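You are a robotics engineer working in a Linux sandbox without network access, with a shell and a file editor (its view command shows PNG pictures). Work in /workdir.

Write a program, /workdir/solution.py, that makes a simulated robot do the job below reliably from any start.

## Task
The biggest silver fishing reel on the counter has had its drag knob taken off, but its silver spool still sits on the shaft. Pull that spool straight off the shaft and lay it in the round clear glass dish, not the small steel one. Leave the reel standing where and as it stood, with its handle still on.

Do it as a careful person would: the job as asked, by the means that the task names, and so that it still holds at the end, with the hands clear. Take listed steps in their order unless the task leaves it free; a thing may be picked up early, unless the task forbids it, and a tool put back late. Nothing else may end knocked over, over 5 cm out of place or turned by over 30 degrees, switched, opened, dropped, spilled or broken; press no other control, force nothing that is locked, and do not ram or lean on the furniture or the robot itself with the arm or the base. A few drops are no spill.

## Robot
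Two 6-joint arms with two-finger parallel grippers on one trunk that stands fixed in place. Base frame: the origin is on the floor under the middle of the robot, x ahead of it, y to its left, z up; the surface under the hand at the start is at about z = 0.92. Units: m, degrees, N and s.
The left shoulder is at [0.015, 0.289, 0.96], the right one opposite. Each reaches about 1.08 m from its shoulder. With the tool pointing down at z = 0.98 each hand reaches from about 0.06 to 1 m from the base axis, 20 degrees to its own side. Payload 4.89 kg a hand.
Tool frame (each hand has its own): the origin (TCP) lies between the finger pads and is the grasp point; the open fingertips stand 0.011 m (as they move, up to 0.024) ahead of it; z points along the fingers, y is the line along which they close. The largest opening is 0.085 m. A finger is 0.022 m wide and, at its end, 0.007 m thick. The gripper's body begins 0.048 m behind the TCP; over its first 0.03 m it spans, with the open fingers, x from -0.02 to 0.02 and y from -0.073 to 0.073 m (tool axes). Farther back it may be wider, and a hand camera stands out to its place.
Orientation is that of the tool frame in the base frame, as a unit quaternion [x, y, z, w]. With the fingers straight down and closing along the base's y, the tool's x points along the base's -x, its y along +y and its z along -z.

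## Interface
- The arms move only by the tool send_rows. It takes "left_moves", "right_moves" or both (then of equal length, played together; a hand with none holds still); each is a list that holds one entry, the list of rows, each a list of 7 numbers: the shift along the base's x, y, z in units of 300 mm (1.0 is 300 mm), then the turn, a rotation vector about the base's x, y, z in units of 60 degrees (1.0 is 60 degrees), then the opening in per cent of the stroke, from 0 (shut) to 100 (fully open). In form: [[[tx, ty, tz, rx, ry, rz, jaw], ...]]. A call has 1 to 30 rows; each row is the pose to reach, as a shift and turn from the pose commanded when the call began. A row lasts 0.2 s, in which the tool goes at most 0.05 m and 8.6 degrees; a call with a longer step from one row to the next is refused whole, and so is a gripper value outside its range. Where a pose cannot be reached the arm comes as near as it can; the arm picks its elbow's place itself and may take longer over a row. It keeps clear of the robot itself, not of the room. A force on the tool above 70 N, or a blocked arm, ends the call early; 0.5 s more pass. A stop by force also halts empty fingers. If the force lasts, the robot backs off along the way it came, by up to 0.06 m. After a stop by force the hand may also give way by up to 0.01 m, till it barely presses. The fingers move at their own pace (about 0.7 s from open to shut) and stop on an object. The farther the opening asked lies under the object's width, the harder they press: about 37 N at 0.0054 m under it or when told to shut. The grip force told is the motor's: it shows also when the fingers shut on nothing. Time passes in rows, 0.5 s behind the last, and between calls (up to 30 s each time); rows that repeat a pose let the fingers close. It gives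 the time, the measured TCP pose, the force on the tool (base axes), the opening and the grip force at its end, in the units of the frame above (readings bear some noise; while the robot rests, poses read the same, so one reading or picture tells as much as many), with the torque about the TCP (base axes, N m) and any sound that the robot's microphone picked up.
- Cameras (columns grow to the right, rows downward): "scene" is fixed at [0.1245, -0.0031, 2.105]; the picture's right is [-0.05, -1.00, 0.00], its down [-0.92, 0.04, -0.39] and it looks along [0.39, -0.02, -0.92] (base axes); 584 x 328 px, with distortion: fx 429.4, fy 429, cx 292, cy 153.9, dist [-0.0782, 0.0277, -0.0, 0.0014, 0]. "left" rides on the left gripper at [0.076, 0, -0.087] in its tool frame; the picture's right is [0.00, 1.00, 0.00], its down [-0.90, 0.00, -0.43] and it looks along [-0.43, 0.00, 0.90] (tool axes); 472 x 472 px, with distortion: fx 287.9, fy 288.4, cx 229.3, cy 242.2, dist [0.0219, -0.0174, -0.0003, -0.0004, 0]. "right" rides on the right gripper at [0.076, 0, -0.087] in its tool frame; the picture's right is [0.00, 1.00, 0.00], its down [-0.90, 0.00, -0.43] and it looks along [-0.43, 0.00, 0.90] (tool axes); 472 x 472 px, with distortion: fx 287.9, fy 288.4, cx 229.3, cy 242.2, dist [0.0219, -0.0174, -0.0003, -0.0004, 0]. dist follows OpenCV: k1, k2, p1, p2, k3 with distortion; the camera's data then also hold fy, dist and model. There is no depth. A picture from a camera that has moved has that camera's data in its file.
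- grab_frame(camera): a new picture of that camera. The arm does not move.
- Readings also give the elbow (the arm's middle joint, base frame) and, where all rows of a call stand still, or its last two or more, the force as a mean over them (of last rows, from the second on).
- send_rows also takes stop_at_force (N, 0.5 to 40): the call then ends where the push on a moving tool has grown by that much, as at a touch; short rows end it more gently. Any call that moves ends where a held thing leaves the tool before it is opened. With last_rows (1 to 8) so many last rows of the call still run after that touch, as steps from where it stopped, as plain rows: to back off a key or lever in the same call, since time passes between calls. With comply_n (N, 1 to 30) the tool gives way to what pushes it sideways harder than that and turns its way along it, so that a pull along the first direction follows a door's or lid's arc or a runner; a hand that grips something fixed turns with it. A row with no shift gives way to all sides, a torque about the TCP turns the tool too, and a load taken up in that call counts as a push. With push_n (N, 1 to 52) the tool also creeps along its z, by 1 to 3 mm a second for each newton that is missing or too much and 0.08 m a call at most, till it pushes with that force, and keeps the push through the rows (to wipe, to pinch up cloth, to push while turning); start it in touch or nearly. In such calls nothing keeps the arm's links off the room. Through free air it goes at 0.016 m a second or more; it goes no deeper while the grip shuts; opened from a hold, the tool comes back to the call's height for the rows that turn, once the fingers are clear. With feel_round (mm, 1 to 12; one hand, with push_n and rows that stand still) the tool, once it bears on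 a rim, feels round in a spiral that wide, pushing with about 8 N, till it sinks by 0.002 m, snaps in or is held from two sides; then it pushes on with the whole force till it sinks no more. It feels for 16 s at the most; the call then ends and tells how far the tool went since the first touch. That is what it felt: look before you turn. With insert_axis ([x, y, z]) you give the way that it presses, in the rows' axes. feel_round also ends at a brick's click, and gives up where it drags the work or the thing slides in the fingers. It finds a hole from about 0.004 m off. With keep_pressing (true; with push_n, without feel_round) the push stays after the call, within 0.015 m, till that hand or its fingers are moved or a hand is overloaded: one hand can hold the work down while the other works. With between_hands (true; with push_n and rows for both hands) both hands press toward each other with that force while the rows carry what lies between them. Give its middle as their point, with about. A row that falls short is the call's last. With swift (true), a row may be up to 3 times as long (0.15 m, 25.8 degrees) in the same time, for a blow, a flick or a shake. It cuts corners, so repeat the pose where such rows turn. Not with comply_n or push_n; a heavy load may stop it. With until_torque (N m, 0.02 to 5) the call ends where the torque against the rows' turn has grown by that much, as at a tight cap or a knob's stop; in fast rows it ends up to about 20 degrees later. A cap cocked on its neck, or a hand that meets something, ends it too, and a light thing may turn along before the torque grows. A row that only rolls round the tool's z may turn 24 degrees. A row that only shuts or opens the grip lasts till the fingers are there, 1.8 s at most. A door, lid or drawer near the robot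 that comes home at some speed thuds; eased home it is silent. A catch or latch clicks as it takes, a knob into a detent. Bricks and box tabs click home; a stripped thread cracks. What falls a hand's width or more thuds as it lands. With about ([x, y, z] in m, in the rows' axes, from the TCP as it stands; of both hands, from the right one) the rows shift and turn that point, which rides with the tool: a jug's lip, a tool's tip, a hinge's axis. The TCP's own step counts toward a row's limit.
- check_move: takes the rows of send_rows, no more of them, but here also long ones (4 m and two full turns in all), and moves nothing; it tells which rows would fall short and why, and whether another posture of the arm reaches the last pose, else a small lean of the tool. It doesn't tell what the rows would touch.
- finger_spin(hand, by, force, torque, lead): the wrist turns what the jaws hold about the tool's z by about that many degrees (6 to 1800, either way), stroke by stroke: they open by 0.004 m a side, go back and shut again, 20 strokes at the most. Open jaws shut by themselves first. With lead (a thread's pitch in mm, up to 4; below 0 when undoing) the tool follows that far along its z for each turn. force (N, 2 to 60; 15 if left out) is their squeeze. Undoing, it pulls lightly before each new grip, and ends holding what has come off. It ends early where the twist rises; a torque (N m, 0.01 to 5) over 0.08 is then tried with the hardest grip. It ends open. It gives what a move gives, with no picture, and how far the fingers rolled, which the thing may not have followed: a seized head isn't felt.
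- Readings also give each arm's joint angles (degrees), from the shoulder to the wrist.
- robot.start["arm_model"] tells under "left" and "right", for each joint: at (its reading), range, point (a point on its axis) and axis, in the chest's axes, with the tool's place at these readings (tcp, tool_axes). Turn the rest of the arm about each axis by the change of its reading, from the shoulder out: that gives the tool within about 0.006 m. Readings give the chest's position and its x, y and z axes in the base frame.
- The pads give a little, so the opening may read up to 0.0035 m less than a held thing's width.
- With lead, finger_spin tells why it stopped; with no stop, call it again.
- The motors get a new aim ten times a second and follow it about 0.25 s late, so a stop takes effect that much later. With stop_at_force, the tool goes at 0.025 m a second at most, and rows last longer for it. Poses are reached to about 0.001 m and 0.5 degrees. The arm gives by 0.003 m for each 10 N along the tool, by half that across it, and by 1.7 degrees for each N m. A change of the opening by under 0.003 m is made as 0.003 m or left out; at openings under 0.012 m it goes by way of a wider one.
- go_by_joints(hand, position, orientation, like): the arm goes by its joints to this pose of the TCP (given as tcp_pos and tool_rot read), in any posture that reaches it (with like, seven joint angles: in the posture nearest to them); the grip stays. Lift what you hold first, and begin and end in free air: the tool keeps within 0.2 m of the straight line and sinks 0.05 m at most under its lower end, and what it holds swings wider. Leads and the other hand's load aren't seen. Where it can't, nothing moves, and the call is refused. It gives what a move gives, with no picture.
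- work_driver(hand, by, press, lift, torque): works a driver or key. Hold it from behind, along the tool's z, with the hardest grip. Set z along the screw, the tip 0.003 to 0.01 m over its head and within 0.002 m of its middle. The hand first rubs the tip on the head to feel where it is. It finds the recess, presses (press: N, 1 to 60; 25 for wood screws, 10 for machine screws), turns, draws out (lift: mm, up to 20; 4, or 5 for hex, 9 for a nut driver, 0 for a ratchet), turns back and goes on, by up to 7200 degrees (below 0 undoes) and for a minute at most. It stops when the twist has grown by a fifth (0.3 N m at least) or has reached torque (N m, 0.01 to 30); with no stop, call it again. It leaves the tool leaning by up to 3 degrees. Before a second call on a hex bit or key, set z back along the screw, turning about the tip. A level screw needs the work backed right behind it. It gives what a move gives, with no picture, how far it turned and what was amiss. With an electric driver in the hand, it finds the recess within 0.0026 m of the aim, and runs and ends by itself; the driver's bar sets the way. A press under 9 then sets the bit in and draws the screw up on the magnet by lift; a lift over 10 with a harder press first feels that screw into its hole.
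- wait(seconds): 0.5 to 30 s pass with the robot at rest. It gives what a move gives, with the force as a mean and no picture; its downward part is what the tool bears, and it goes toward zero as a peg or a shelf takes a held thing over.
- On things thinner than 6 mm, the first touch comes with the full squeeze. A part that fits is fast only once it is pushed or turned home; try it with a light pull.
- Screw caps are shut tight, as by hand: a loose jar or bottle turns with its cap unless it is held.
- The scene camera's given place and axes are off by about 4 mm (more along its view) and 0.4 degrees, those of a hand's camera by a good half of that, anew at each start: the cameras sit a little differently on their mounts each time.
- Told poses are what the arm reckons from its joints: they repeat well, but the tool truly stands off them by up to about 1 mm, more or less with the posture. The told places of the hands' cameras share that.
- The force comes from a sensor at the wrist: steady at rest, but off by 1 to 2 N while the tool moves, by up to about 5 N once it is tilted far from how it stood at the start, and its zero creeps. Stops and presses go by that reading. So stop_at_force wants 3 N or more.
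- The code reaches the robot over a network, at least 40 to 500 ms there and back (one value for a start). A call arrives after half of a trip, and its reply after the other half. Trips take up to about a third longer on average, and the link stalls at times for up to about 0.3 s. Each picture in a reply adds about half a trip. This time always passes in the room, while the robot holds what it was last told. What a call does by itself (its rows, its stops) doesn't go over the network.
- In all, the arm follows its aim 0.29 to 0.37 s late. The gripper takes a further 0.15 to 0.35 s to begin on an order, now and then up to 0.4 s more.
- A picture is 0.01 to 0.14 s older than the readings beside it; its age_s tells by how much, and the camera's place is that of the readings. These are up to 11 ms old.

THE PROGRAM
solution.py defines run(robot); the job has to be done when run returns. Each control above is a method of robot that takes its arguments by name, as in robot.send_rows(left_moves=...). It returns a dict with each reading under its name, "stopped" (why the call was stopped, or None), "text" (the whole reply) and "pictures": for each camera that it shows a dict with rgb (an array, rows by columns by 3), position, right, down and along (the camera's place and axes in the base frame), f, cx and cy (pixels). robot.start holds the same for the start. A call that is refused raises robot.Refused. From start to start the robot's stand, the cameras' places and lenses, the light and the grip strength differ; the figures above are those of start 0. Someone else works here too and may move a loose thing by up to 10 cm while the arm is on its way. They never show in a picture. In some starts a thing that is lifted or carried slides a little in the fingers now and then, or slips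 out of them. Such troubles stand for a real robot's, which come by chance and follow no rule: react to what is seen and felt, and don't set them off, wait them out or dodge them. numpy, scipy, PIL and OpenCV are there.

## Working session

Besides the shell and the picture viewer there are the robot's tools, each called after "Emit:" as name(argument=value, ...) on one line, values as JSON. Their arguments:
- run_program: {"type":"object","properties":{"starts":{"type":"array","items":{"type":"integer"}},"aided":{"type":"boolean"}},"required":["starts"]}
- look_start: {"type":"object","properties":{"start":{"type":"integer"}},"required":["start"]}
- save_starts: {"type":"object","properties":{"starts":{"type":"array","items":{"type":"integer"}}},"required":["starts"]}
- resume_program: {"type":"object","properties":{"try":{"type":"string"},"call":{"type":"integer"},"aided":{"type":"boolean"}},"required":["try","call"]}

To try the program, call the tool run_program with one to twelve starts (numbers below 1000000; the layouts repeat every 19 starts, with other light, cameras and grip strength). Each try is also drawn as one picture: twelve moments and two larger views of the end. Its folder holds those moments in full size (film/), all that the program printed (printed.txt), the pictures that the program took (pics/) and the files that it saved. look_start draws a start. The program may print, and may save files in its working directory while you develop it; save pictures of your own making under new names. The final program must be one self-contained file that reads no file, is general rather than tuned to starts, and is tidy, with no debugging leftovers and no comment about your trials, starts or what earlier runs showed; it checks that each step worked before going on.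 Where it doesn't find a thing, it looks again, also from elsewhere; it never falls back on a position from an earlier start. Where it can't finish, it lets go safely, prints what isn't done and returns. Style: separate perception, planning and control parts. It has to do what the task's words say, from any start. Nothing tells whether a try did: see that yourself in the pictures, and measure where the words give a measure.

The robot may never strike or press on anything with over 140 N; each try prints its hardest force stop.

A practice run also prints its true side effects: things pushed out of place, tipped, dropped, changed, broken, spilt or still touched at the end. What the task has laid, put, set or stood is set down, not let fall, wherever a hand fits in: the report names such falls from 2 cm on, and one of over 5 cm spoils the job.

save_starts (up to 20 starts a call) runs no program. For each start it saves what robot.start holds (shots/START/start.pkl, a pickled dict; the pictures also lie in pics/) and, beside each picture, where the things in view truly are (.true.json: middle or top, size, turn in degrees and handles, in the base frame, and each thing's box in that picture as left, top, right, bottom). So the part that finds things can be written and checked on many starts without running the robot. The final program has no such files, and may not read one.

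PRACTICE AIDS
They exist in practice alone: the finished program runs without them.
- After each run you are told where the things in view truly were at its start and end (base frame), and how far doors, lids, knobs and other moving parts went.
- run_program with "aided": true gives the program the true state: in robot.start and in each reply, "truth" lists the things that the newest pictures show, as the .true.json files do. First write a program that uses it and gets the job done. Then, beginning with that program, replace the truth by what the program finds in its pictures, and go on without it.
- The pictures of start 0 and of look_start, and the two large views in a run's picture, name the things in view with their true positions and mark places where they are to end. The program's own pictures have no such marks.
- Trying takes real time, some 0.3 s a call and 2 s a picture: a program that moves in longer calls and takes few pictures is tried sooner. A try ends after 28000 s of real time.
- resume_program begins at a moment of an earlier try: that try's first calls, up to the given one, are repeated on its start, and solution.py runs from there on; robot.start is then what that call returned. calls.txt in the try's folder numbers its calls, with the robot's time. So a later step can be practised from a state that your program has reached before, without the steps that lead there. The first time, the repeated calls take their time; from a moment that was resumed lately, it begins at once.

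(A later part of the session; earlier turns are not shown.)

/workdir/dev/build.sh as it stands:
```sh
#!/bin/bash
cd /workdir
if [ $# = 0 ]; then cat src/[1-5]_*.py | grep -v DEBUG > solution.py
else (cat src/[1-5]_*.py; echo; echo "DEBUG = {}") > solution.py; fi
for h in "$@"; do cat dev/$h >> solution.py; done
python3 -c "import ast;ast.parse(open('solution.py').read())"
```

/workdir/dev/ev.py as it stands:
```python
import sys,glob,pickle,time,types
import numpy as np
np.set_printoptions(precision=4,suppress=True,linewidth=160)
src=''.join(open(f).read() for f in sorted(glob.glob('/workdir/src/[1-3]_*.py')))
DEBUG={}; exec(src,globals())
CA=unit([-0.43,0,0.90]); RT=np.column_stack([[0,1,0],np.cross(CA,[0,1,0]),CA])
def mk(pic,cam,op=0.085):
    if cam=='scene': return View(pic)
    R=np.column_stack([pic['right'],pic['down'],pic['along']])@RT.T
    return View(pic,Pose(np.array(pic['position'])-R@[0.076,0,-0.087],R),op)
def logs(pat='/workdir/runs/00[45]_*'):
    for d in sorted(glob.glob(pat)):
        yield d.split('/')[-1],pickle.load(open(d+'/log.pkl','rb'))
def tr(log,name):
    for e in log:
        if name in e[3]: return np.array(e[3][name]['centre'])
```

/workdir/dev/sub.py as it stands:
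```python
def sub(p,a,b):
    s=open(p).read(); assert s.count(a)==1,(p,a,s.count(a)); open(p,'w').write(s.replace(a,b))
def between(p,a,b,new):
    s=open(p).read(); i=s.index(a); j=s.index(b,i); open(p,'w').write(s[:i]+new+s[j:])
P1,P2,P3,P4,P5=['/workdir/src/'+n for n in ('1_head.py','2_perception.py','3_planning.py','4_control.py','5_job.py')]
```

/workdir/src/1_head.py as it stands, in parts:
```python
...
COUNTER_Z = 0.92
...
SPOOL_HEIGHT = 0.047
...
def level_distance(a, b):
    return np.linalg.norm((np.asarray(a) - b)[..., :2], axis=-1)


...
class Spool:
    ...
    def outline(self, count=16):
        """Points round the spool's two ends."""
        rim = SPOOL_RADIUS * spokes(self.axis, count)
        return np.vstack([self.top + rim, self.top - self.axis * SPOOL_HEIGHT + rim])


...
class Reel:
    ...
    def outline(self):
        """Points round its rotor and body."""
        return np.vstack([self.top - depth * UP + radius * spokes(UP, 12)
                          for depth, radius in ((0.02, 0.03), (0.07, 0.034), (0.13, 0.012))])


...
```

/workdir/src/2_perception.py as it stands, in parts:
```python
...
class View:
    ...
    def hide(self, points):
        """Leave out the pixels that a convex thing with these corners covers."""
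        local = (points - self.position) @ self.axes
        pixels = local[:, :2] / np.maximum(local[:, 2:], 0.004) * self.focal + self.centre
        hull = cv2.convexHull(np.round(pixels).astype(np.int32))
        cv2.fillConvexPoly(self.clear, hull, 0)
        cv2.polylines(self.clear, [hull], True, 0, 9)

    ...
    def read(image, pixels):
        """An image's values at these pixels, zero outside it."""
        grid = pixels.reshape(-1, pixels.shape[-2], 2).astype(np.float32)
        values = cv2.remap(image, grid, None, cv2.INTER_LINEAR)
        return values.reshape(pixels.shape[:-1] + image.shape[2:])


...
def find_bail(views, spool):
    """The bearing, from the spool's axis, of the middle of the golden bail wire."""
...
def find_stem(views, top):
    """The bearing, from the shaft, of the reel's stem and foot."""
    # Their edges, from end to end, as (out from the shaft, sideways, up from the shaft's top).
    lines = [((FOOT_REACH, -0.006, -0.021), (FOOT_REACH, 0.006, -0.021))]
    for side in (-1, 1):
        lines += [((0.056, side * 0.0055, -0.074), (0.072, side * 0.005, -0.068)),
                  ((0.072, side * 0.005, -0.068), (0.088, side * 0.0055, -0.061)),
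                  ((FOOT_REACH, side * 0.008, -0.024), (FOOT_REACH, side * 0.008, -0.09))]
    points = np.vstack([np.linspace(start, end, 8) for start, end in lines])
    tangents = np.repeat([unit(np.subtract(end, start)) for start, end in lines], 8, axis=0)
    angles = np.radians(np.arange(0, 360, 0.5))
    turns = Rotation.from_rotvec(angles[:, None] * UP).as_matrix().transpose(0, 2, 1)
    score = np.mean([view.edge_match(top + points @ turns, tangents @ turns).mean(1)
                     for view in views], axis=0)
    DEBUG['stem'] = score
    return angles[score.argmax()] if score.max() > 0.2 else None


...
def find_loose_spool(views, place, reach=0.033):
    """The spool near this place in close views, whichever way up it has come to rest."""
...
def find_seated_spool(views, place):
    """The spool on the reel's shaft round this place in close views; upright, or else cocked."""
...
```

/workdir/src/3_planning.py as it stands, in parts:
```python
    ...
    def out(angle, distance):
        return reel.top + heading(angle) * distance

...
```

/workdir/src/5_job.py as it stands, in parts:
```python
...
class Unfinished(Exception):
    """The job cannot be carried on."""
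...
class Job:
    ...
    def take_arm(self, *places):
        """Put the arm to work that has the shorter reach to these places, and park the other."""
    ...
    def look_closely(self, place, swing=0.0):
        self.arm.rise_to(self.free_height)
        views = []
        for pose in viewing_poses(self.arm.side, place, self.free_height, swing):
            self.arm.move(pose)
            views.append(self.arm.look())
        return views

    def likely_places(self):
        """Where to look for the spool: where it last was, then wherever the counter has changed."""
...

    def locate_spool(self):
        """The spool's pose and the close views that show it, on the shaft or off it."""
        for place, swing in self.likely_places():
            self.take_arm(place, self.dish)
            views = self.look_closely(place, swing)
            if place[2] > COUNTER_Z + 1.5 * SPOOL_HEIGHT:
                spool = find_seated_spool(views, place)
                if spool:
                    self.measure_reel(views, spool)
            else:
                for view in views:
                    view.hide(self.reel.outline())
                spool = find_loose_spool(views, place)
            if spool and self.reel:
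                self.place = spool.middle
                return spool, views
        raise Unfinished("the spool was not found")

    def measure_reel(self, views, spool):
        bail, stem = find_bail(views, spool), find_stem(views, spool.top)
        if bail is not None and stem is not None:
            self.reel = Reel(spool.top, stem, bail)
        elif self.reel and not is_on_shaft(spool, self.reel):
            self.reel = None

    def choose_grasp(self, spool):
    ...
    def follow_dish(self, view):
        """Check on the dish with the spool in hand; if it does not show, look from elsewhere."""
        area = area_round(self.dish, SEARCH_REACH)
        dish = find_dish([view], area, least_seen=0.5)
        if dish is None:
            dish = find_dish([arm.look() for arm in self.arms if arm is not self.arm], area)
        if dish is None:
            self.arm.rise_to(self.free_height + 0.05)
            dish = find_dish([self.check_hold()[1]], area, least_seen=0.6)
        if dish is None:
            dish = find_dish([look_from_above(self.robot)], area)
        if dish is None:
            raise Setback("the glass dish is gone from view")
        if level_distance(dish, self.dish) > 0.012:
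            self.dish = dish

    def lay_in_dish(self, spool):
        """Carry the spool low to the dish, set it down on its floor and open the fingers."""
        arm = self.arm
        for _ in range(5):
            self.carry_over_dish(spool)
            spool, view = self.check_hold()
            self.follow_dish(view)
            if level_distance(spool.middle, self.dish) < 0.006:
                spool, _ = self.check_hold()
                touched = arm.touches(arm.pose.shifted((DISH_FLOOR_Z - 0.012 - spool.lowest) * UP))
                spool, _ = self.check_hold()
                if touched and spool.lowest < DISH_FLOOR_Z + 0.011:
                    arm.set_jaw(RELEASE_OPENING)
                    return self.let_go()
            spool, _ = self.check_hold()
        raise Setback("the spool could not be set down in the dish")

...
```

Emit:
run_program(starts=[112,114,115,116,118,120], aided=true)

```text
start 112: the program ran to its end; ended at 135 s after 74 calls; force stops 0; side effects: none; picture: runs/016_start112/film.png
truly, at the start (base frame, m): big reel middle [0.646, 0.075, 0.988], turned -90.0 degrees; big reel drag knob middle [0.565, 0.35, 0.929], turned -90.0 degrees; big reel bail middle [0.67, 0.081, 1.039], turned to -0.0 degrees (shut 0.0, open 140.0); big reel spool middle [0.688, 0.075, 1.033], turned -90.0 degrees; big reel rotor middle [0.688, 0.075, 1.007], turned to -4.5 degrees (shut 0.0, open 360.0); big reel handle middle [0.712, 0.098, 0.964], turned 180.0 degrees; glass parts dish middle [0.555, -0.083, 0.93], turned -90.0 degrees; big reel handle grip middle [0.74, 0.153, 0.97], turned to 1.5 degrees (shut 0.0, open 360.0); big reel screw cap middle [0.682, 0.057, 0.957], turned -1.0 degrees; brass shim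 washer middle [0.666, -0.354, 0.924], turned -90.0 degrees; brass shim washer middle [0.686, -0.336, 0.924], turned -90.0 degrees; steel washer dish middle [0.68, -0.35, 0.927], turned -90.0 degrees; brass shim washer middle [0.692, -0.362, 0.924], turned -90.0 degrees
truly, at the end (base frame, m): big reel middle [0.646, 0.074, 0.988], turned -90.0 degrees; big reel bail middle [0.67, 0.08, 1.039], turned to -0.0 degrees (shut 0.0, open 140.0); big reel rotor middle [0.689, 0.074, 1.007], turned to -4.3 degrees (shut 0.0, open 360.0); big reel handle middle [0.712, 0.097, 0.964], turned 180.0 degrees; big reel handle grip middle [0.74, 0.152, 0.97], turned to 1.5 degrees (shut 0.0, open 360.0); big reel screw cap middle [0.683, 0.056, 0.957], turned 0.0 degrees; toothbrush middle [0.66, -0.58, 0.928], turned -93.0 degrees; reel oil bottle cap middle [0.81, -0.49, 1.018], turned -90.0 degrees; cross screwdriver middle [0.73, -0.58, 0.932], turned -86.0 degrees; big reel drag knob middle [0.565, 0.35, 0.929], turned -90.0 degrees; brass shim washer middle [0.666, -0.354, 0.924], turned -90.0 degrees; steel washer dish middle [0.68, -0.35, 0.927], turned -90.0 degrees; brass shim washer middle [0.692, -0.362, 0.924], turned -90.0 degrees; brass shim washer middle [0.686, -0.336, 0.924], turned -90.0 degrees; big reel spool middle [0.559, -0.089, 0.947], turned -90.0 degrees; reel oil bottle middle [0.81, -0.49, 0.971], turned -90.0 degrees
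truly, parts that move: big reel bail turns from 0 (shut) to 140 (open) degrees: -0 at the start, -0 to -0 on the way, -0 at the end; big reel rotor turns from 0 (shut) to 360 (open) degrees: -4.5 at the start, -4.5 to -4.3 on the way, -4.3 at the end; big reel handle grip turns from 0 (shut) to 360 (open) degrees: 1.5 at the start, 1.5 to 1.5 on the way, 1.5 at the end; small reel bail turns from 0 (shut) to 140 (open) degrees: -0 at the start, -0 to -0 on the way, -0 at the end; small reel rotor turns from 0 (shut) to 360 (open) degrees: -1.1 at the start, -1.1 to -1.1 on the way, -1.1 at the end; stripped reel bail turns from 0 (shut) to 140 (open) degrees: -0 at the start, -0 to -0 on the way, -0 at the end; stripped reel rotor turns from 0 (shut) to 360 (open) degrees: 0 at the start, 0 to 0 on the way, 0 at the end; big reel anti-reverse switch turns from 0 (shut) to 50 (open) degrees: 0 at the start, 0 to 0 on the way, 0 at the end
Looking again: the spool is not where it was.
Done: the spool is in the glass dish and the reel stands as it stood.

start 114: the program ran to its end; ended at 158 s after 83 calls; force stops 0; side effects: none; picture: runs/016_start114/film.png
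truly, at the start (base frame, m): big reel middle [0.646, 0.025, 0.988], turned -90.0 degrees; big reel bail middle [0.67, 0.031, 1.039], turned to -0.0 degrees (shut 0.0, open 140.0); big reel drag knob middle [0.565, 0.3, 0.929], turned -90.0 degrees; big reel spool middle [0.688, 0.025, 1.033], turned -90.0 degrees; glass parts dish middle [0.555, -0.133, 0.93], turned -90.0 degrees; big reel rotor middle [0.688, 0.025, 1.007], turned to -4.5 degrees (shut 0.0, open 360.0); big reel handle middle [0.712, 0.048, 0.964], turned 180.0 degrees; big reel handle grip middle [0.74, 0.103, 0.97], turned to 1.5 degrees (shut 0.0, open 360.0)
truly, at the end (base frame, m): big reel middle [0.646, 0.024, 0.988], turned -90.0 degrees; big reel bail middle [0.67, 0.03, 1.039], turned to -0.0 degrees (shut 0.0, open 140.0); big reel rotor middle [0.689, 0.024, 1.007], turned to -4.3 degrees (shut 0.0, open 360.0); big reel handle grip middle [0.74, 0.102, 0.97], turned to 1.5 degrees (shut 0.0, open 360.0); big reel handle middle [0.712, 0.047, 0.964], turned 180.0 degrees; toothbrush middle [0.66, -0.63, 0.928], turned -93.0 degrees; big reel screw cap middle [0.683, 0.006, 0.957], turned 0.0 degrees; big reel drag knob middle [0.565, 0.3, 0.929], turned -90.0 degrees; reel oil bottle cap middle [0.81, -0.54, 1.018], turned -90.0 degrees; brass shim washer middle [0.666, -0.404, 0.924], turned -90.0 degrees; steel washer dish middle [0.68, -0.4, 0.927], turned -90.0 degrees; brass shim washer middle [0.692, -0.412, 0.924], turned -90.0 degrees; brass shim washer middle [0.686, -0.386, 0.924], turned -90.0 degrees; cross screwdriver middle [0.73, -0.63, 0.932], turned -86.0 degrees; reel oil bottle middle [0.81, -0.54, 0.971], turned -90.0 degrees
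truly, parts that move: big reel bail turns from 0 (shut) to 140 (open) degrees: -0 at the start, -0 to -0 on the way, -0 at the end; big reel rotor turns from 0 (shut) to 360 (open) degrees: -4.5 at the start, -4.5 to -4.3 on the way, -4.3 at the end; big reel handle grip turns from 0 (shut) to 360 (open) degrees: 1.5 at the start, 1.5 to 1.5 on the way, 1.5 at the end; small reel bail turns from 0 (shut) to 140 (open) degrees: -0 at the start, -0 to -0 on the way, -0 at the end; small reel rotor turns from 0 (shut) to 360 (open) degrees: -1.1 at the start, -1.1 to -1.1 on the way, -1.1 at the end; big reel anti-reverse switch turns from 0 (shut) to 50 (open) degrees: 0 at the start, 0 to 0 on the way, 0 at the end; stripped reel bail turns from 0 (shut) to 140 (open) degrees: -0 at the start, -0 to -0 on the way, -0 at the end; big reel handle drive turns from 0 (shut) to 360 (open) degrees: -0.8 at the start, -0.8 to -0.8 on the way, -0.8 at the end
Looking again: the spool is not where it was.
Done: the spool is in the glass dish and the reel stands as it stood.

start 115: the program ran to its end; ended at 123 s after 71 calls; force stops 0; side effects: none; picture: runs/016_start115/film.png
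truly, at the start (base frame, m): big reel middle [0.696, 0.075, 0.988], turned -90.0 degrees; big reel drag knob middle [0.615, 0.35, 0.929], turned -90.0 degrees; glass parts dish middle [0.605, -0.083, 0.93], turned -90.0 degrees; big reel bail middle [0.72, 0.081, 1.039], turned to -0.0 degrees (shut 0.0, open 140.0); big reel spool middle [0.738, 0.075, 1.033], turned -90.0 degrees; brass shim washer middle [0.716, -0.354, 0.924], turned -90.0 degrees; big reel rotor middle [0.738, 0.075, 1.007], turned to -4.5 degrees (shut 0.0, open 360.0); brass shim washer middle [0.736, -0.336, 0.924], turned -90.0 degrees; steel washer dish middle [0.73, -0.35, 0.927], turned -90.0 degrees; big reel handle middle [0.762, 0.098, 0.964], turned 180.0 degrees; brass shim washer middle [0.742, -0.362, 0.924], turned -90.0 degrees; big reel handle grip middle [0.79, 0.153, 0.97], turned to 1.5 degrees (shut 0.0, open 360.0); big reel screw cap middle [0.732, 0.057, 0.957], turned -1.0 degrees
truly, at the end (base frame, m): big reel middle [0.695, 0.075, 0.988], turned -90.0 degrees; big reel bail middle [0.72, 0.081, 1.039], turned to -0.0 degrees (shut 0.0, open 140.0); big reel rotor middle [0.738, 0.075, 1.007], turned to -4.3 degrees (shut 0.0, open 360.0); big reel handle middle [0.762, 0.098, 0.964], turned 180.0 degrees; big reel handle grip middle [0.789, 0.153, 0.97], turned to 1.5 degrees (shut 0.0, open 360.0); big reel screw cap middle [0.732, 0.057, 0.957], turned 0.0 degrees; toothbrush middle [0.71, -0.58, 0.928], turned -93.0 degrees; big reel drag knob middle [0.615, 0.35, 0.929], turned -90.0 degrees; big reel spool middle [0.598, -0.093, 0.947], turned -94.0 degrees; reel oil bottle cap middle [0.86, -0.49, 1.018], turned -90.0 degrees; brass shim washer middle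 [0.716, -0.354, 0.924], turned -90.0 degrees; cross screwdriver middle [0.78, -0.58, 0.932], turned -86.0 degrees; steel washer dish middle [0.73, -0.35, 0.927], turned -90.0 degrees
truly, parts that move: big reel bail turns from 0 (shut) to 140 (open) degrees: -0 at the start, -0 to -0 on the way, -0 at the end; big reel rotor turns from 0 (shut) to 360 (open) degrees: -4.5 at the start, -4.5 to -4.3 on the way, -4.3 at the end; big reel handle grip turns from 0 (shut) to 360 (open) degrees: 1.5 at the start, 1.5 to 1.5 on the way, 1.5 at the end; small reel bail turns from 0 (shut) to 140 (open) degrees: -0 at the start, -0 to -0 on the way, -0 at the end; stripped reel bail turns from 0 (shut) to 140 (open) degrees: -0 at the start, -0 to -0 on the way, -0 at the end; small reel rotor turns from 0 (shut) to 360 (open) degrees: -1.1 at the start, -1.1 to -1.1 on the way, -1.1 at the end
Looking again: the spool is not where it was.
Done: the spool is in the glass dish and the reel stands as it stood.

start 116: the program ran to its end; ended at 106 s after 63 calls; force stops 0; side effects: none; picture: runs/016_start116/film.png
truly, at the start (base frame, m): big reel middle [0.646, 0.075, 0.988], turned -90.0 degrees; glass parts dish middle [0.555, -0.083, 0.93], turned -90.0 degrees; big reel bail middle [0.67, 0.081, 1.039], turned to -0.0 degrees (shut 0.0, open 140.0); big reel spool middle [0.688, 0.075, 1.033], turned -90.0 degrees; big reel rotor middle [0.688, 0.075, 1.007], turned to -4.5 degrees (shut 0.0, open 360.0); big reel screw cap middle [0.682, 0.057, 0.957], turned -1.0 degrees; big reel handle middle [0.712, 0.098, 0.964], turned 180.0 degrees; big reel drag knob middle [0.565, 0.35, 0.929], turned -90.0 degrees; big reel handle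 grip middle [0.74, 0.153, 0.97], turned to 1.5 degrees (shut 0.0, open 360.0); steel washer dish middle [0.68, -0.35, 0.927], turned -90.0 degrees
truly, at the end (base frame, m): big reel middle [0.646, 0.074, 0.988], turned -90.0 degrees; big reel bail middle [0.67, 0.08, 1.039], turned to -0.0 degrees (shut 0.0, open 140.0); big reel rotor middle [0.689, 0.074, 1.007], turned to -4.3 degrees (shut 0.0, open 360.0); big reel handle middle [0.712, 0.097, 0.964], turned 180.0 degrees; big reel handle grip middle [0.74, 0.152, 0.97], turned to 1.5 degrees (shut 0.0, open 360.0); big reel screw cap middle [0.683, 0.056, 0.957], turned 0.0 degrees; toothbrush middle [0.66, -0.58, 0.928], turned -93.0 degrees; reel oil bottle cap middle [0.81, -0.49, 1.018], turned -90.0 degrees; cross screwdriver middle [0.73, -0.58, 0.932], turned -86.0 degrees; big reel drag knob middle [0.565, 0.35, 0.929], turned -90.0 degrees; brass shim washer middle [0.666, -0.354, 0.924], turned -90.0 degrees; steel washer dish middle [0.68, -0.35, 0.927], turned -90.0 degrees; brass shim washer middle [0.692, -0.362, 0.924], turned -90.0 degrees; brass shim washer middle [0.686, -0.336, 0.924], turned -90.0 degrees; big reel spool middle [0.557, -0.091, 0.947], turned -90.0 degrees; reel oil bottle middle [0.81, -0.49, 0.971], turned -90.0 degrees
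truly, parts that move: big reel bail turns from 0 (shut) to 140 (open) degrees: -0 at the start, -0 to -0 on the way, -0 at the end; big reel rotor turns from 0 (shut) to 360 (open) degrees: -4.5 at the start, -4.5 to -4.3 on the way, -4.3 at the end; big reel handle grip turns from 0 (shut) to 360 (open) degrees: 1.5 at the start, 1.5 to 1.5 on the way, 1.5 at the end; stripped reel bail turns from 0 (shut) to 140 (open) degrees: -0 at the start, -0 to -0 on the way, -0 at the end; stripped reel rotor turns from 0 (shut) to 360 (open) degrees: 0 at the start, 0 to 0 on the way, 0 at the end; small reel bail turns from 0 (shut) to 140 (open) degrees: -0 at the start, -0 to -0 on the way, -0 at the end; small reel rotor turns from 0 (shut) to 360 (open) degrees: -1.1 at the start, -1.1 to -1.1 on the way, -1.1 at the end
Looking again: the spool is not where it was.
Done: the spool is in the glass dish and the reel stands as it stood.

start 118: the program ran to its end; ended at 144 s after 70 calls; force stops 0; side effects: none; picture: runs/016_start118/film.png
truly, at the start (base frame, m): big reel middle [0.696, 0.075, 0.988], turned -90.0 degrees
truly, at the end (base frame, m): big reel middle [0.695, 0.075, 0.988], turned -90.0 degrees; big reel bail middle [0.719, 0.081, 1.039], turned to -0.0 degrees (shut 0.0, open 140.0); big reel rotor middle [0.738, 0.075, 1.007], turned to -4.4 degrees (shut 0.0, open 360.0); big reel handle middle [0.761, 0.098, 0.964], turned 180.0 degrees; big reel handle grip middle [0.789, 0.153, 0.97], turned to 1.5 degrees (shut 0.0, open 360.0); big reel screw cap middle [0.732, 0.057, 0.957], turned 0.0 degrees; toothbrush middle [0.71, -0.58, 0.928], turned -93.0 degrees; big reel spool middle [0.602, -0.078, 0.947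], turned -90.0 degrees; reel oil bottle cap middle [0.86, -0.49, 1.018], turned -90.0 degrees; brass shim washer middle [0.716, -0.354, 0.924], turned -90.0 degrees; cross screwdriver middle [0.78, -0.58, 0.932], turned -86.0 degrees; steel washer dish middle [0.73, -0.35, 0.927], turned -90.0 degrees
truly, parts that move: big reel bail turns from 0 (shut) to 140 (open) degrees: -0 at the start, -0 to -0 on the way, -0 at the end; big reel rotor turns from 0 (shut) to 360 (open) degrees: -4.5 at the start, -4.5 to -4.4 on the way, -4.4 at the end; big reel handle grip turns from 0 (shut) to 360 (open) degrees: 1.5 at the start, 1.5 to 1.5 on the way, 1.5 at the end; small reel bail turns from 0 (shut) to 140 (open) degrees: -0 at the start, -0 to -0 on the way, -0 at the end; small reel rotor turns from 0 (shut) to 360 (open) degrees: -1.1 at the start, -1.1 to -1.1 on the way, -1.1 at the end
Looking again: the spool is not where it was.
Done: the spool is in the glass dish and the reel stands as it stood.

start 120: the program ran to its end; ended at 146 s after 77 calls; force stops 0; side effects: none; picture: runs/016_start120/film.png
truly, at the start (base frame, m): big reel middle [0.646, 0.025, 0.988], turned -90.0 degrees; big reel bail middle [0.67, 0.031, 1.039], turned to -0.0 degrees (shut 0.0, open 140.0); big reel spool middle [0.688, 0.025, 1.033], turned -90.0 degrees; big reel drag knob middle [0.565, 0.3, 0.929], turned -90.0 degrees; big reel rotor middle [0.688, 0.025, 1.007], turned to -4.5 degrees (shut 0.0, open 360.0); glass parts dish middle [0.555, -0.133, 0.93], turned -90.0 degrees; big reel handle middle [0.712, 0.048, 0.964], turned 180.0 degrees; big reel handle grip middle [0.74, 0.103, 0.97], turned to 1.5 degrees (shut 0.0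, open 360.0); brass shim washer middle [0.666, -0.404, 0.924], turned -90.0 degrees; big reel screw cap middle [0.682, 0.007, 0.957], turned -1.0 degrees; brass shim washer middle [0.686, -0.386, 0.924], turned -90.0 degrees; steel washer dish middle [0.68, -0.4, 0.927], turned -90.0 degrees; brass shim washer middle [0.692, -0.412, 0.924], turned -90.0 degrees
truly, at the end (base frame, m): big reel middle [0.646, 0.025, 0.988], turned -90.0 degrees; big reel bail middle [0.67, 0.031, 1.039], turned to -0.0 degrees (shut 0.0, open 140.0); big reel rotor middle [0.688, 0.025, 1.007], turned to -4.3 degrees (shut 0.0, open 360.0); big reel handle grip middle [0.74, 0.103, 0.97], turned to 1.5 degrees (shut 0.0, open 360.0); big reel handle middle [0.712, 0.047, 0.964], turned 180.0 degrees; big reel screw cap middle [0.683, 0.006, 0.957], turned 0.0 degrees; toothbrush middle [0.66, -0.63, 0.928], turned -93.0 degrees; big reel drag knob middle [0.565, 0.3, 0.929], turned -90.0 degrees; reel oil bottle cap middle [0.81, -0.54, 1.018], turned -90.0 degrees; brass shim washer middle [0.666, -0.404, 0.924], turned -90.0 degrees; steel washer dish middle [0.68, -0.4, 0.927], turned -90.0 degrees; brass shim washer middle [0.692, -0.412, 0.924], turned -90.0 degrees; brass shim washer middle [0.686, -0.386, 0.924], turned -90.0 degrees; cross screwdriver middle [0.73, -0.63, 0.932], turned -86.0 degrees; reel oil bottle middle [0.81, -0.54, 0.971], turned -90.0 degrees
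truly, parts that move: big reel bail turns from 0 (shut) to 140 (open) degrees: -0 at the start, -0 to -0 on the way, -0 at the end; big reel rotor turns from 0 (shut) to 360 (open) degrees: -4.5 at the start, -4.5 to -4.3 on the way, -4.3 at the end; big reel handle grip turns from 0 (shut) to 360 (open) degrees: 1.5 at the start, 1.5 to 1.5 on the way, 1.5 at the end; small reel bail turns from 0 (shut) to 140 (open) degrees: -0 at the start, -0 to -0 on the way, -0 at the end; stripped reel bail turns from 0 (shut) to 140 (open) degrees: -0 at the start, -0 to -0 on the way, -0 at the end; small reel rotor turns from 0 (shut) to 360 (open) degrees: -1.1 at the start, -1.1 to -1.1 on the way, -1.1 at the end; stripped reel rotor turns from 0 (shut) to 360 (open) degrees: 0 at the start, 0 to 0 on the way, 0 at the end
Looking again: the spool is not where it was.
Done: the spool is in the glass dish and the reel stands as it stood.
```

```bash
cd /workdir; for s in 114 115 120; do echo == $s; cut -c1-130 runs/016_start$s/trace.txt | grep -vE 'find_slide|refit_spool|find_bail|load|pop'; done
```

```text
== 114
> survey t=0 
  find_open_spool Spool([0.686  0.022  1.0265] ax [0. 0. 1.])  1.4s
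  find_dish [ 0.55  -0.136  0.94 ] 0.87 2.2s
MOVE place [ 0.0956 -0.0292  0.    ]
> locate_spool t=4 {'big reel spool': ([0.688, 0.025, 1.033], 0)}
  find_open_spool Spool([0.6876 0.0248 1.0265] ax [0. 0. 1.])  0.1s
  fit_recess Spool([0.6885 0.0229 1.0297] ax [0. 0. 1.]) 0.20 0.1s
  find_stem None 0.10 0.0s
  find_open_spool Spool([0.686  0.022  1.0265] ax [0. 0. 1.])  1.3s
  find_dish [ 0.55  -0.136  0.94 ] 0.88 2.9s
  find_open_spool Spool([0.688  0.024  1.0265] ax [0. 0. 1.])  0.1s
  fit_recess Spool([0.6885 0.025  1.0283] ax [0. 0. 1.]) 0.20 0.1s
  find_stem 3.1416 0.35 0.1s
> grip t=41 {'big reel spool': ([0.688, 0.025, 1.033], 0)}
MOVE reel [ 0.0453 -0.0393  0.    ]
  fit_recess None 0.20 0.0s
> let_go t=47 {'big reel spool': ([0.688, 0.025, 1.033], 0)}
> locate_spool t=51 {'big reel spool': ([0.688, 0.025, 1.033], 0)}
  find_open_spool Spool([0.6819 0.0217 1.0365] ax [0. 0. 1.])  0.1s
  fit_recess None 0.20 0.0s
  fit_recess None 0.20 0.0s
  find_open_spool Spool([0.6859 0.0217 1.0265] ax [0. 0. 1.])  0.1s
  find_dish [ 0.55  -0.136  0.94 ] 0.88 2.4s
  find_open_spool Spool([0.6879 0.0237 1.0265] ax [0. 0. 1.])  0.1s
  fit_recess Spool([0.6888 0.0251 1.0283] ax [-0.  0.  1.]) 0.22 0.1s
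  find_stem 3.1416 0.32 0.1s
> grip t=84 {'big reel spool': ([0.688, 0.025, 1.033], 0)}
  fit_recess Spool([0.6893 0.0247 1.0312] ax [-0.  0.  1.]) 0.24 0.2s
  fit_recess Spool([0.6893 0.0246 1.0316] ax [0. 0. 1.]) 0.31 0.2s
> lift t=100 {'big reel spool': ([0.688, 0.025, 1.033], 0)}
> lay_in_dish t=106 {'big reel spool': ([0.689, 0.024, 1.106], 0)}
MOVE dish [ 0.0442 -0.0897  0.    ]
  find_dish None 0.36 0.2s
  find_dish None 0.43 0.2s
   short left None at [ 0.5935 -0.2247  1.0927] goal [ 0.5945 -0.2259  1.1618] op 0.0576
  find_dish [ 0.5522 -0.1357  0.94  ] 0.62 0.2s
  find_dish [ 0.5502 -0.1357  0.94  ] 0.80 0.2s
   short left stopped in row 18 (left hand): the force on the tool changed by as much as was asked; the commanded pose now lies on
> let_go t=127 {'big reel spool': ([0.552, -0.137, 0.947], 0)}
> confirm t=133 {'big reel spool': ([0.552, -0.137, 0.947], 0)}
  find_dish [ 0.5522 -0.1317  0.94  ] 0.89 0.4s
  find_loose_spool Spool([ 0.5517 -0.137   0.9407] ax [0. 0. 1.]) [0.71, 0.55, 0.46, 0.53, 0.61] 4.9s
  find_stem 3.1590 0.35 0.1s
== 115
> survey t=0 
  find_open_spool Spool([0.732  0.07   1.0365] ax [0. 0. 1.])  1.0s
  find_dish [ 0.602 -0.086  0.94 ] 0.89 2.3s
MOVE place [-0.0995  0.0103  0.    ]
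> locate_spool t=4 {'big reel spool': ([0.738, 0.075, 1.033], 0)}
  find_open_spool Spool([0.7285 0.0703 1.0365] ax [0. 0. 1.])  0.1s
  fit_recess None  0.0s
  fit_recess None  0.0s
  find_open_spool Spool([0.732  0.07   1.0365] ax [0. 0. 1.])  0.9s
  find_dish [ 0.602 -0.086  0.94 ] 0.89 2.3s
  find_open_spool Spool([0.736  0.072  1.0265] ax [0. 0. 1.])  0.1s
  fit_recess Spool([0.7378 0.0754 1.0313] ax [0. 0. 1.]) 0.19 0.1s
  find_stem 3.1940 0.26 0.1s
> grip t=37 {'big reel spool': ([0.738, 0.075, 1.033], 0)}
MOVE reel [ 0.0065 -0.0597  0.    ]
  fit_recess None 0.19 0.0s
> let_go t=42 {'big reel spool': ([0.738, 0.075, 1.033], 0)}
> locate_spool t=46 {'big reel spool': ([0.738, 0.075, 1.033], 0)}
  find_open_spool Spool([0.7383 0.0737 1.0265] ax [0. 0. 1.])  0.1s
  fit_recess Spool([0.7381 0.0747 1.0312] ax [0. 0. 1.]) 0.18 0.1s
  find_stem 3.1416 0.29 0.1s
> grip t=54 {'big reel spool': ([0.738, 0.075, 1.033], 0)}
  fit_recess Spool([0.7381 0.0751 1.0302] ax [0.   0.01 1.  ]) 0.21 0.1s
  fit_recess Spool([0.7379 0.075  1.0304] ax [0. 0. 1.]) 0.50 0.2s
> lift t=70 {'big reel spool': ([0.738, 0.075, 1.033], 0)}
> lay_in_dish t=76 {'big reel spool': ([0.738, 0.075, 1.104], 0)}
MOVE dish [-0.0985 -0.017   0.    ]
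  find_dish None 0.32 0.2s
  find_dish [ 0.5975 -0.093   0.94  ] 0.66 0.2s
  find_dish [ 0.6015 -0.085   0.94  ] 0.82 0.2s
   short left stopped in row 15 (left hand): the force on the tool changed by as much as was asked; the commanded pose now lies on
> let_go t=93 {'big reel spool': ([0.598, -0.093, 0.947], 0)}
> confirm t=99 {'big reel spool': ([0.598, -0.093, 0.947], 0)}
  find_dish [ 0.6015 -0.085   0.94  ] 0.87 0.3s
  find_loose_spool Spool([ 0.59   -0.0983  0.9401] ax [0.13 0.15 0.98]) [0.6, 0.51, 0.49, 0.45, 0.61] 4.3s
  find_stem 3.1765 0.37 0.1s
== 120
> survey t=0 
  find_open_spool Spool([0.686  0.022  1.0365] ax [0. 0. 1.])  1.1s
  find_dish [ 0.552 -0.134  0.94 ] 0.91 2.7s
MOVE place [-0.1    -0.0019  0.    ]
> locate_spool t=4 {'big reel spool': ([0.688, 0.025, 1.033], 0)}
  find_open_spool Spool([0.682  0.0241 1.0365] ax [0. 0. 1.])  0.1s
  fit_recess Spool([0.6905 0.0256 1.0315] ax [-0. -0.  1.]) 0.23 0.1s
  find_stem 3.1678 0.34 0.1s
> grip t=19 {'big reel spool': ([0.688, 0.025, 1.033], 0)}
MOVE reel [0.0346 0.049  0.    ]
  fit_recess None 0.23 0.0s
> let_go t=26 {'big reel spool': ([0.688, 0.025, 1.033], 0)}
   short right None at [0.7258 0.0744 1.1041] goal [0.7267 0.0747 1.115 ] op 0.0652
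> locate_spool t=30 {'big reel spool': ([0.688, 0.025, 1.033], 0)}
   short right None at [0.7249 0.0737 1.1088] goal [0.7258 0.0743 1.115 ] op 0.0852
  find_open_spool Spool([0.6791 0.0226 1.0465] ax [0. 0. 1.])  0.1s
  fit_recess None 0.23 0.0s
  fit_recess None 0.23 0.0s
  find_open_spool Spool([0.6851 0.0226 1.0365] ax [0. 0. 1.])  0.1s
  find_dish [ 0.552 -0.134  0.94 ] 0.90 2.4s
  find_open_spool Spool([0.6851 0.0246 1.0365] ax [0. 0. 1.])  0.1s
  fit_recess Spool([0.688  0.0241 1.0333] ax [-0.  0.  1.]) 0.16 0.1s
  find_stem 3.1329 0.28 0.1s
> grip t=66 {'big reel spool': ([0.688, 0.025, 1.033], 0)}
  fit_recess Spool([0.6878 0.0243 1.0323] ax [-0.  0.  1.]) 0.22 0.2s
  fit_recess Spool([0.6876 0.0242 1.0321] ax [-0.  0.  1.]) 0.32 0.2s
> lift t=84 {'big reel spool': ([0.688, 0.025, 1.033], 0)}
> lay_in_dish t=90 {'big reel spool': ([0.689, 0.024, 1.103], 0)}
MOVE dish [-0.0502  0.0865  0.    ]
  find_dish None 0.45 0.2s
  find_dish [ 0.5558 -0.1295  0.94  ] 0.72 0.2s
  find_dish [ 0.5458 -0.1375  0.94  ] 0.80 0.2s
  find_dish [ 0.5498 -0.1335  0.94  ] 0.79 0.2s
   short left stopped in row 16 (left hand): the force on the tool changed by as much as was asked; the commanded pose now lies on
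> let_go t=113 {'big reel spool': ([0.547, -0.137, 0.947], 0)}
> confirm t=119 {'big reel spool': ([0.547, -0.137, 0.947], 0)}
  find_dish [ 0.5538 -0.1335  0.94  ] 0.90 0.4s
  find_loose_spool Spool([ 0.5477 -0.1369  0.9458] ax [0. 0. 1.]) [0.7, 0.59, 0.71, 0.7, 0.6] 5.0s
  find_stem 3.1503 0.31 0.1s
```

```bash
cd /workdir && cat > /tmp/t.py <<'E'
exec(open('/workdir/dev/ev.py').read())
A=np.arange(0,360,.5); out=[]; B=[]
for name,log in logs('runs/01[1-5]_*'):
    S=tr(log,'big reel spool'); S[2]=1.056
    if any(e[1]!='left' for e in log[3:5]): continue
    V=[mk(e[2],e[1]) for e in log[3:5]]
    f=find_seated_spool(V,S)
    find_stem(V,f.top); s=DEBUG['stem']; near=np.abs(A-180)<15
    out.append((s[near].max(),s[~near].max(),A[s.argmax()],np.degrees(find_bail(V,f))))
o=np.array(out); print(o[np.argsort(o[:,0])][:10]); print(o.min(0),o.max(0))
E
python3 /tmp/t.py
```

```text
[[  0.2727   0.091  183.     123.    ]
 [  0.2814   0.0902 182.     129.    ]
 [  0.3154   0.0689 180.     121.5   ]
 [  0.3158   0.0779 180.     124.5   ]
 [  0.3229   0.1355 180.     126.    ]
 [  0.3317   0.0898 178.5    123.    ]
 [  0.3385   0.0702 182.5    124.5   ]
 [  0.3498   0.0795 181.     126.    ]
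 [  0.3553   0.1006 180.     126.    ]
 [  0.3588   0.1061 181.5    126.    ]]
[  0.2727   0.0678 178.5    121.5   ] [  0.499    0.1873 183.     129.    ]
```

```bash
cd /workdir && cat > /tmp/e.py <<'E'
exec(open('/workdir/dev/sub.py').read())
sub(P2,"return angles[score.argmax()] if score.max() > 0.2 else None","return angles[score.argmax()] if score.max() > 0.18 else None")
between(P5,"    def locate_spool(self):","    def measure_reel",'''    def locate_spool(self):
        """The spool's pose and the close views that show it, on the shaft or off it."""
        for place, swing in self.likely_places():
            spool, views = self.inspect(place, swing)
            if spool and level_distance(spool.middle, place) > 0.04:
                spool, views = self.inspect(spool.top, swing)
            if spool and self.reel:
                self.place = spool.middle
                return spool, views
        raise Unfinished("the spool was not found")

    def inspect(self, place, swing):
        """Look closely for the spool: on the reel if the place is high up, else on the counter."""
        self.take_arm(place, self.dish)
        views = self.look_closely(place, swing)
        if place[2] < COUNTER_Z + 1.5 * SPOOL_HEIGHT:
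            for view in views:
                view.hide(self.reel.outline())
            return find_loose_spool(views, place), views
        spool = find_seated_spool(views, place)
        if spool:
            self.measure_reel(views, spool)
        return spool, views

''')
sub(P5,'''        if level_distance(dish, self.dish) > 0.012:
            self.dish = dish
''','''        self.dish = dish
''')
sub(P5,"level_distance(spool.middle, self.dish) < 0.006:","level_distance(spool.middle, self.dish) < 0.009:")
E
python3 /tmp/e.py; sed -n '/def likely_places/,/def choose_grasp/p' src/5_job.py
```

```text
    def likely_places(self):
        """Where to look for the spool: where it last was, then wherever the counter has changed."""
        if self.place is not None:
            yield self.place, 0.0
        for swing in np.radians([0, 45, -45]):
            views = self.look_over_counter()
            area = area_round(self.reel.top, SEARCH_REACH) if self.reel else COUNTER_AREA
            seated = find_open_spool(views[:2], area, REEL_HEIGHTS)
            dish = find_dish(views[:2], COUNTER_AREA)
            self.dish = self.dish if dish is None else dish
            if seated:
                yield seated.top, swing
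            if self.hold:
                for place in find_changes(self.overview, views):
                    yield place, swing

    def locate_spool(self):
        """The spool's pose and the close views that show it, on the shaft or off it."""
        for place, swing in self.likely_places():
            spool, views = self.inspect(place, swing)
            if spool and level_distance(spool.middle, place) > 0.04:
                spool, views = self.inspect(spool.top, swing)
            if spool and self.reel:
                self.place = spool.middle
                return spool, views
        raise Unfinished("the spool was not found")

    def inspect(self, place, swing):
        """Look closely for the spool: on the reel if the place is high up, else on the counter."""
        self.take_arm(place, self.dish)
        views = self.look_closely(place, swing)
        if place[2] < COUNTER_Z + 1.5 * SPOOL_HEIGHT:
            for view in views:
                view.hide(self.reel.outline())
            return find_loose_spool(views, place), views
        spool = find_seated_spool(views, place)
        if spool:
            self.measure_reel(views, spool)
        return spool, views

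    def measure_reel(self, views, spool):
        bail, stem = find_bail(views, spool), find_stem(views, spool.top)
        if bail is not None and stem is not None:
            self.reel = Reel(spool.top, stem, bail)
        elif self.reel and not is_on_shaft(spool, self.reel):
            self.reel = None

    def choose_grasp(self, spool):
```

```bash
cd /workdir && cat > /tmp/e.py <<'E'
exec(open('/workdir/dev/sub.py').read())
sub(P5,"            if self.hold:\n                for place","            if self.hold and self.reel:\n                for place")
E
python3 /tmp/e.py; dev/build.sh; grep -n -i -E 'debug|truth|open\(|pickle' solution.py; awk 'length>100{print FILENAME": "FNR": "$0}' solution.py; wc -l solution.py; md5sum solution.py
```

```text
1100 solution.py
bafe811595b887ff5748b1c65ebb3589  solution.py
```

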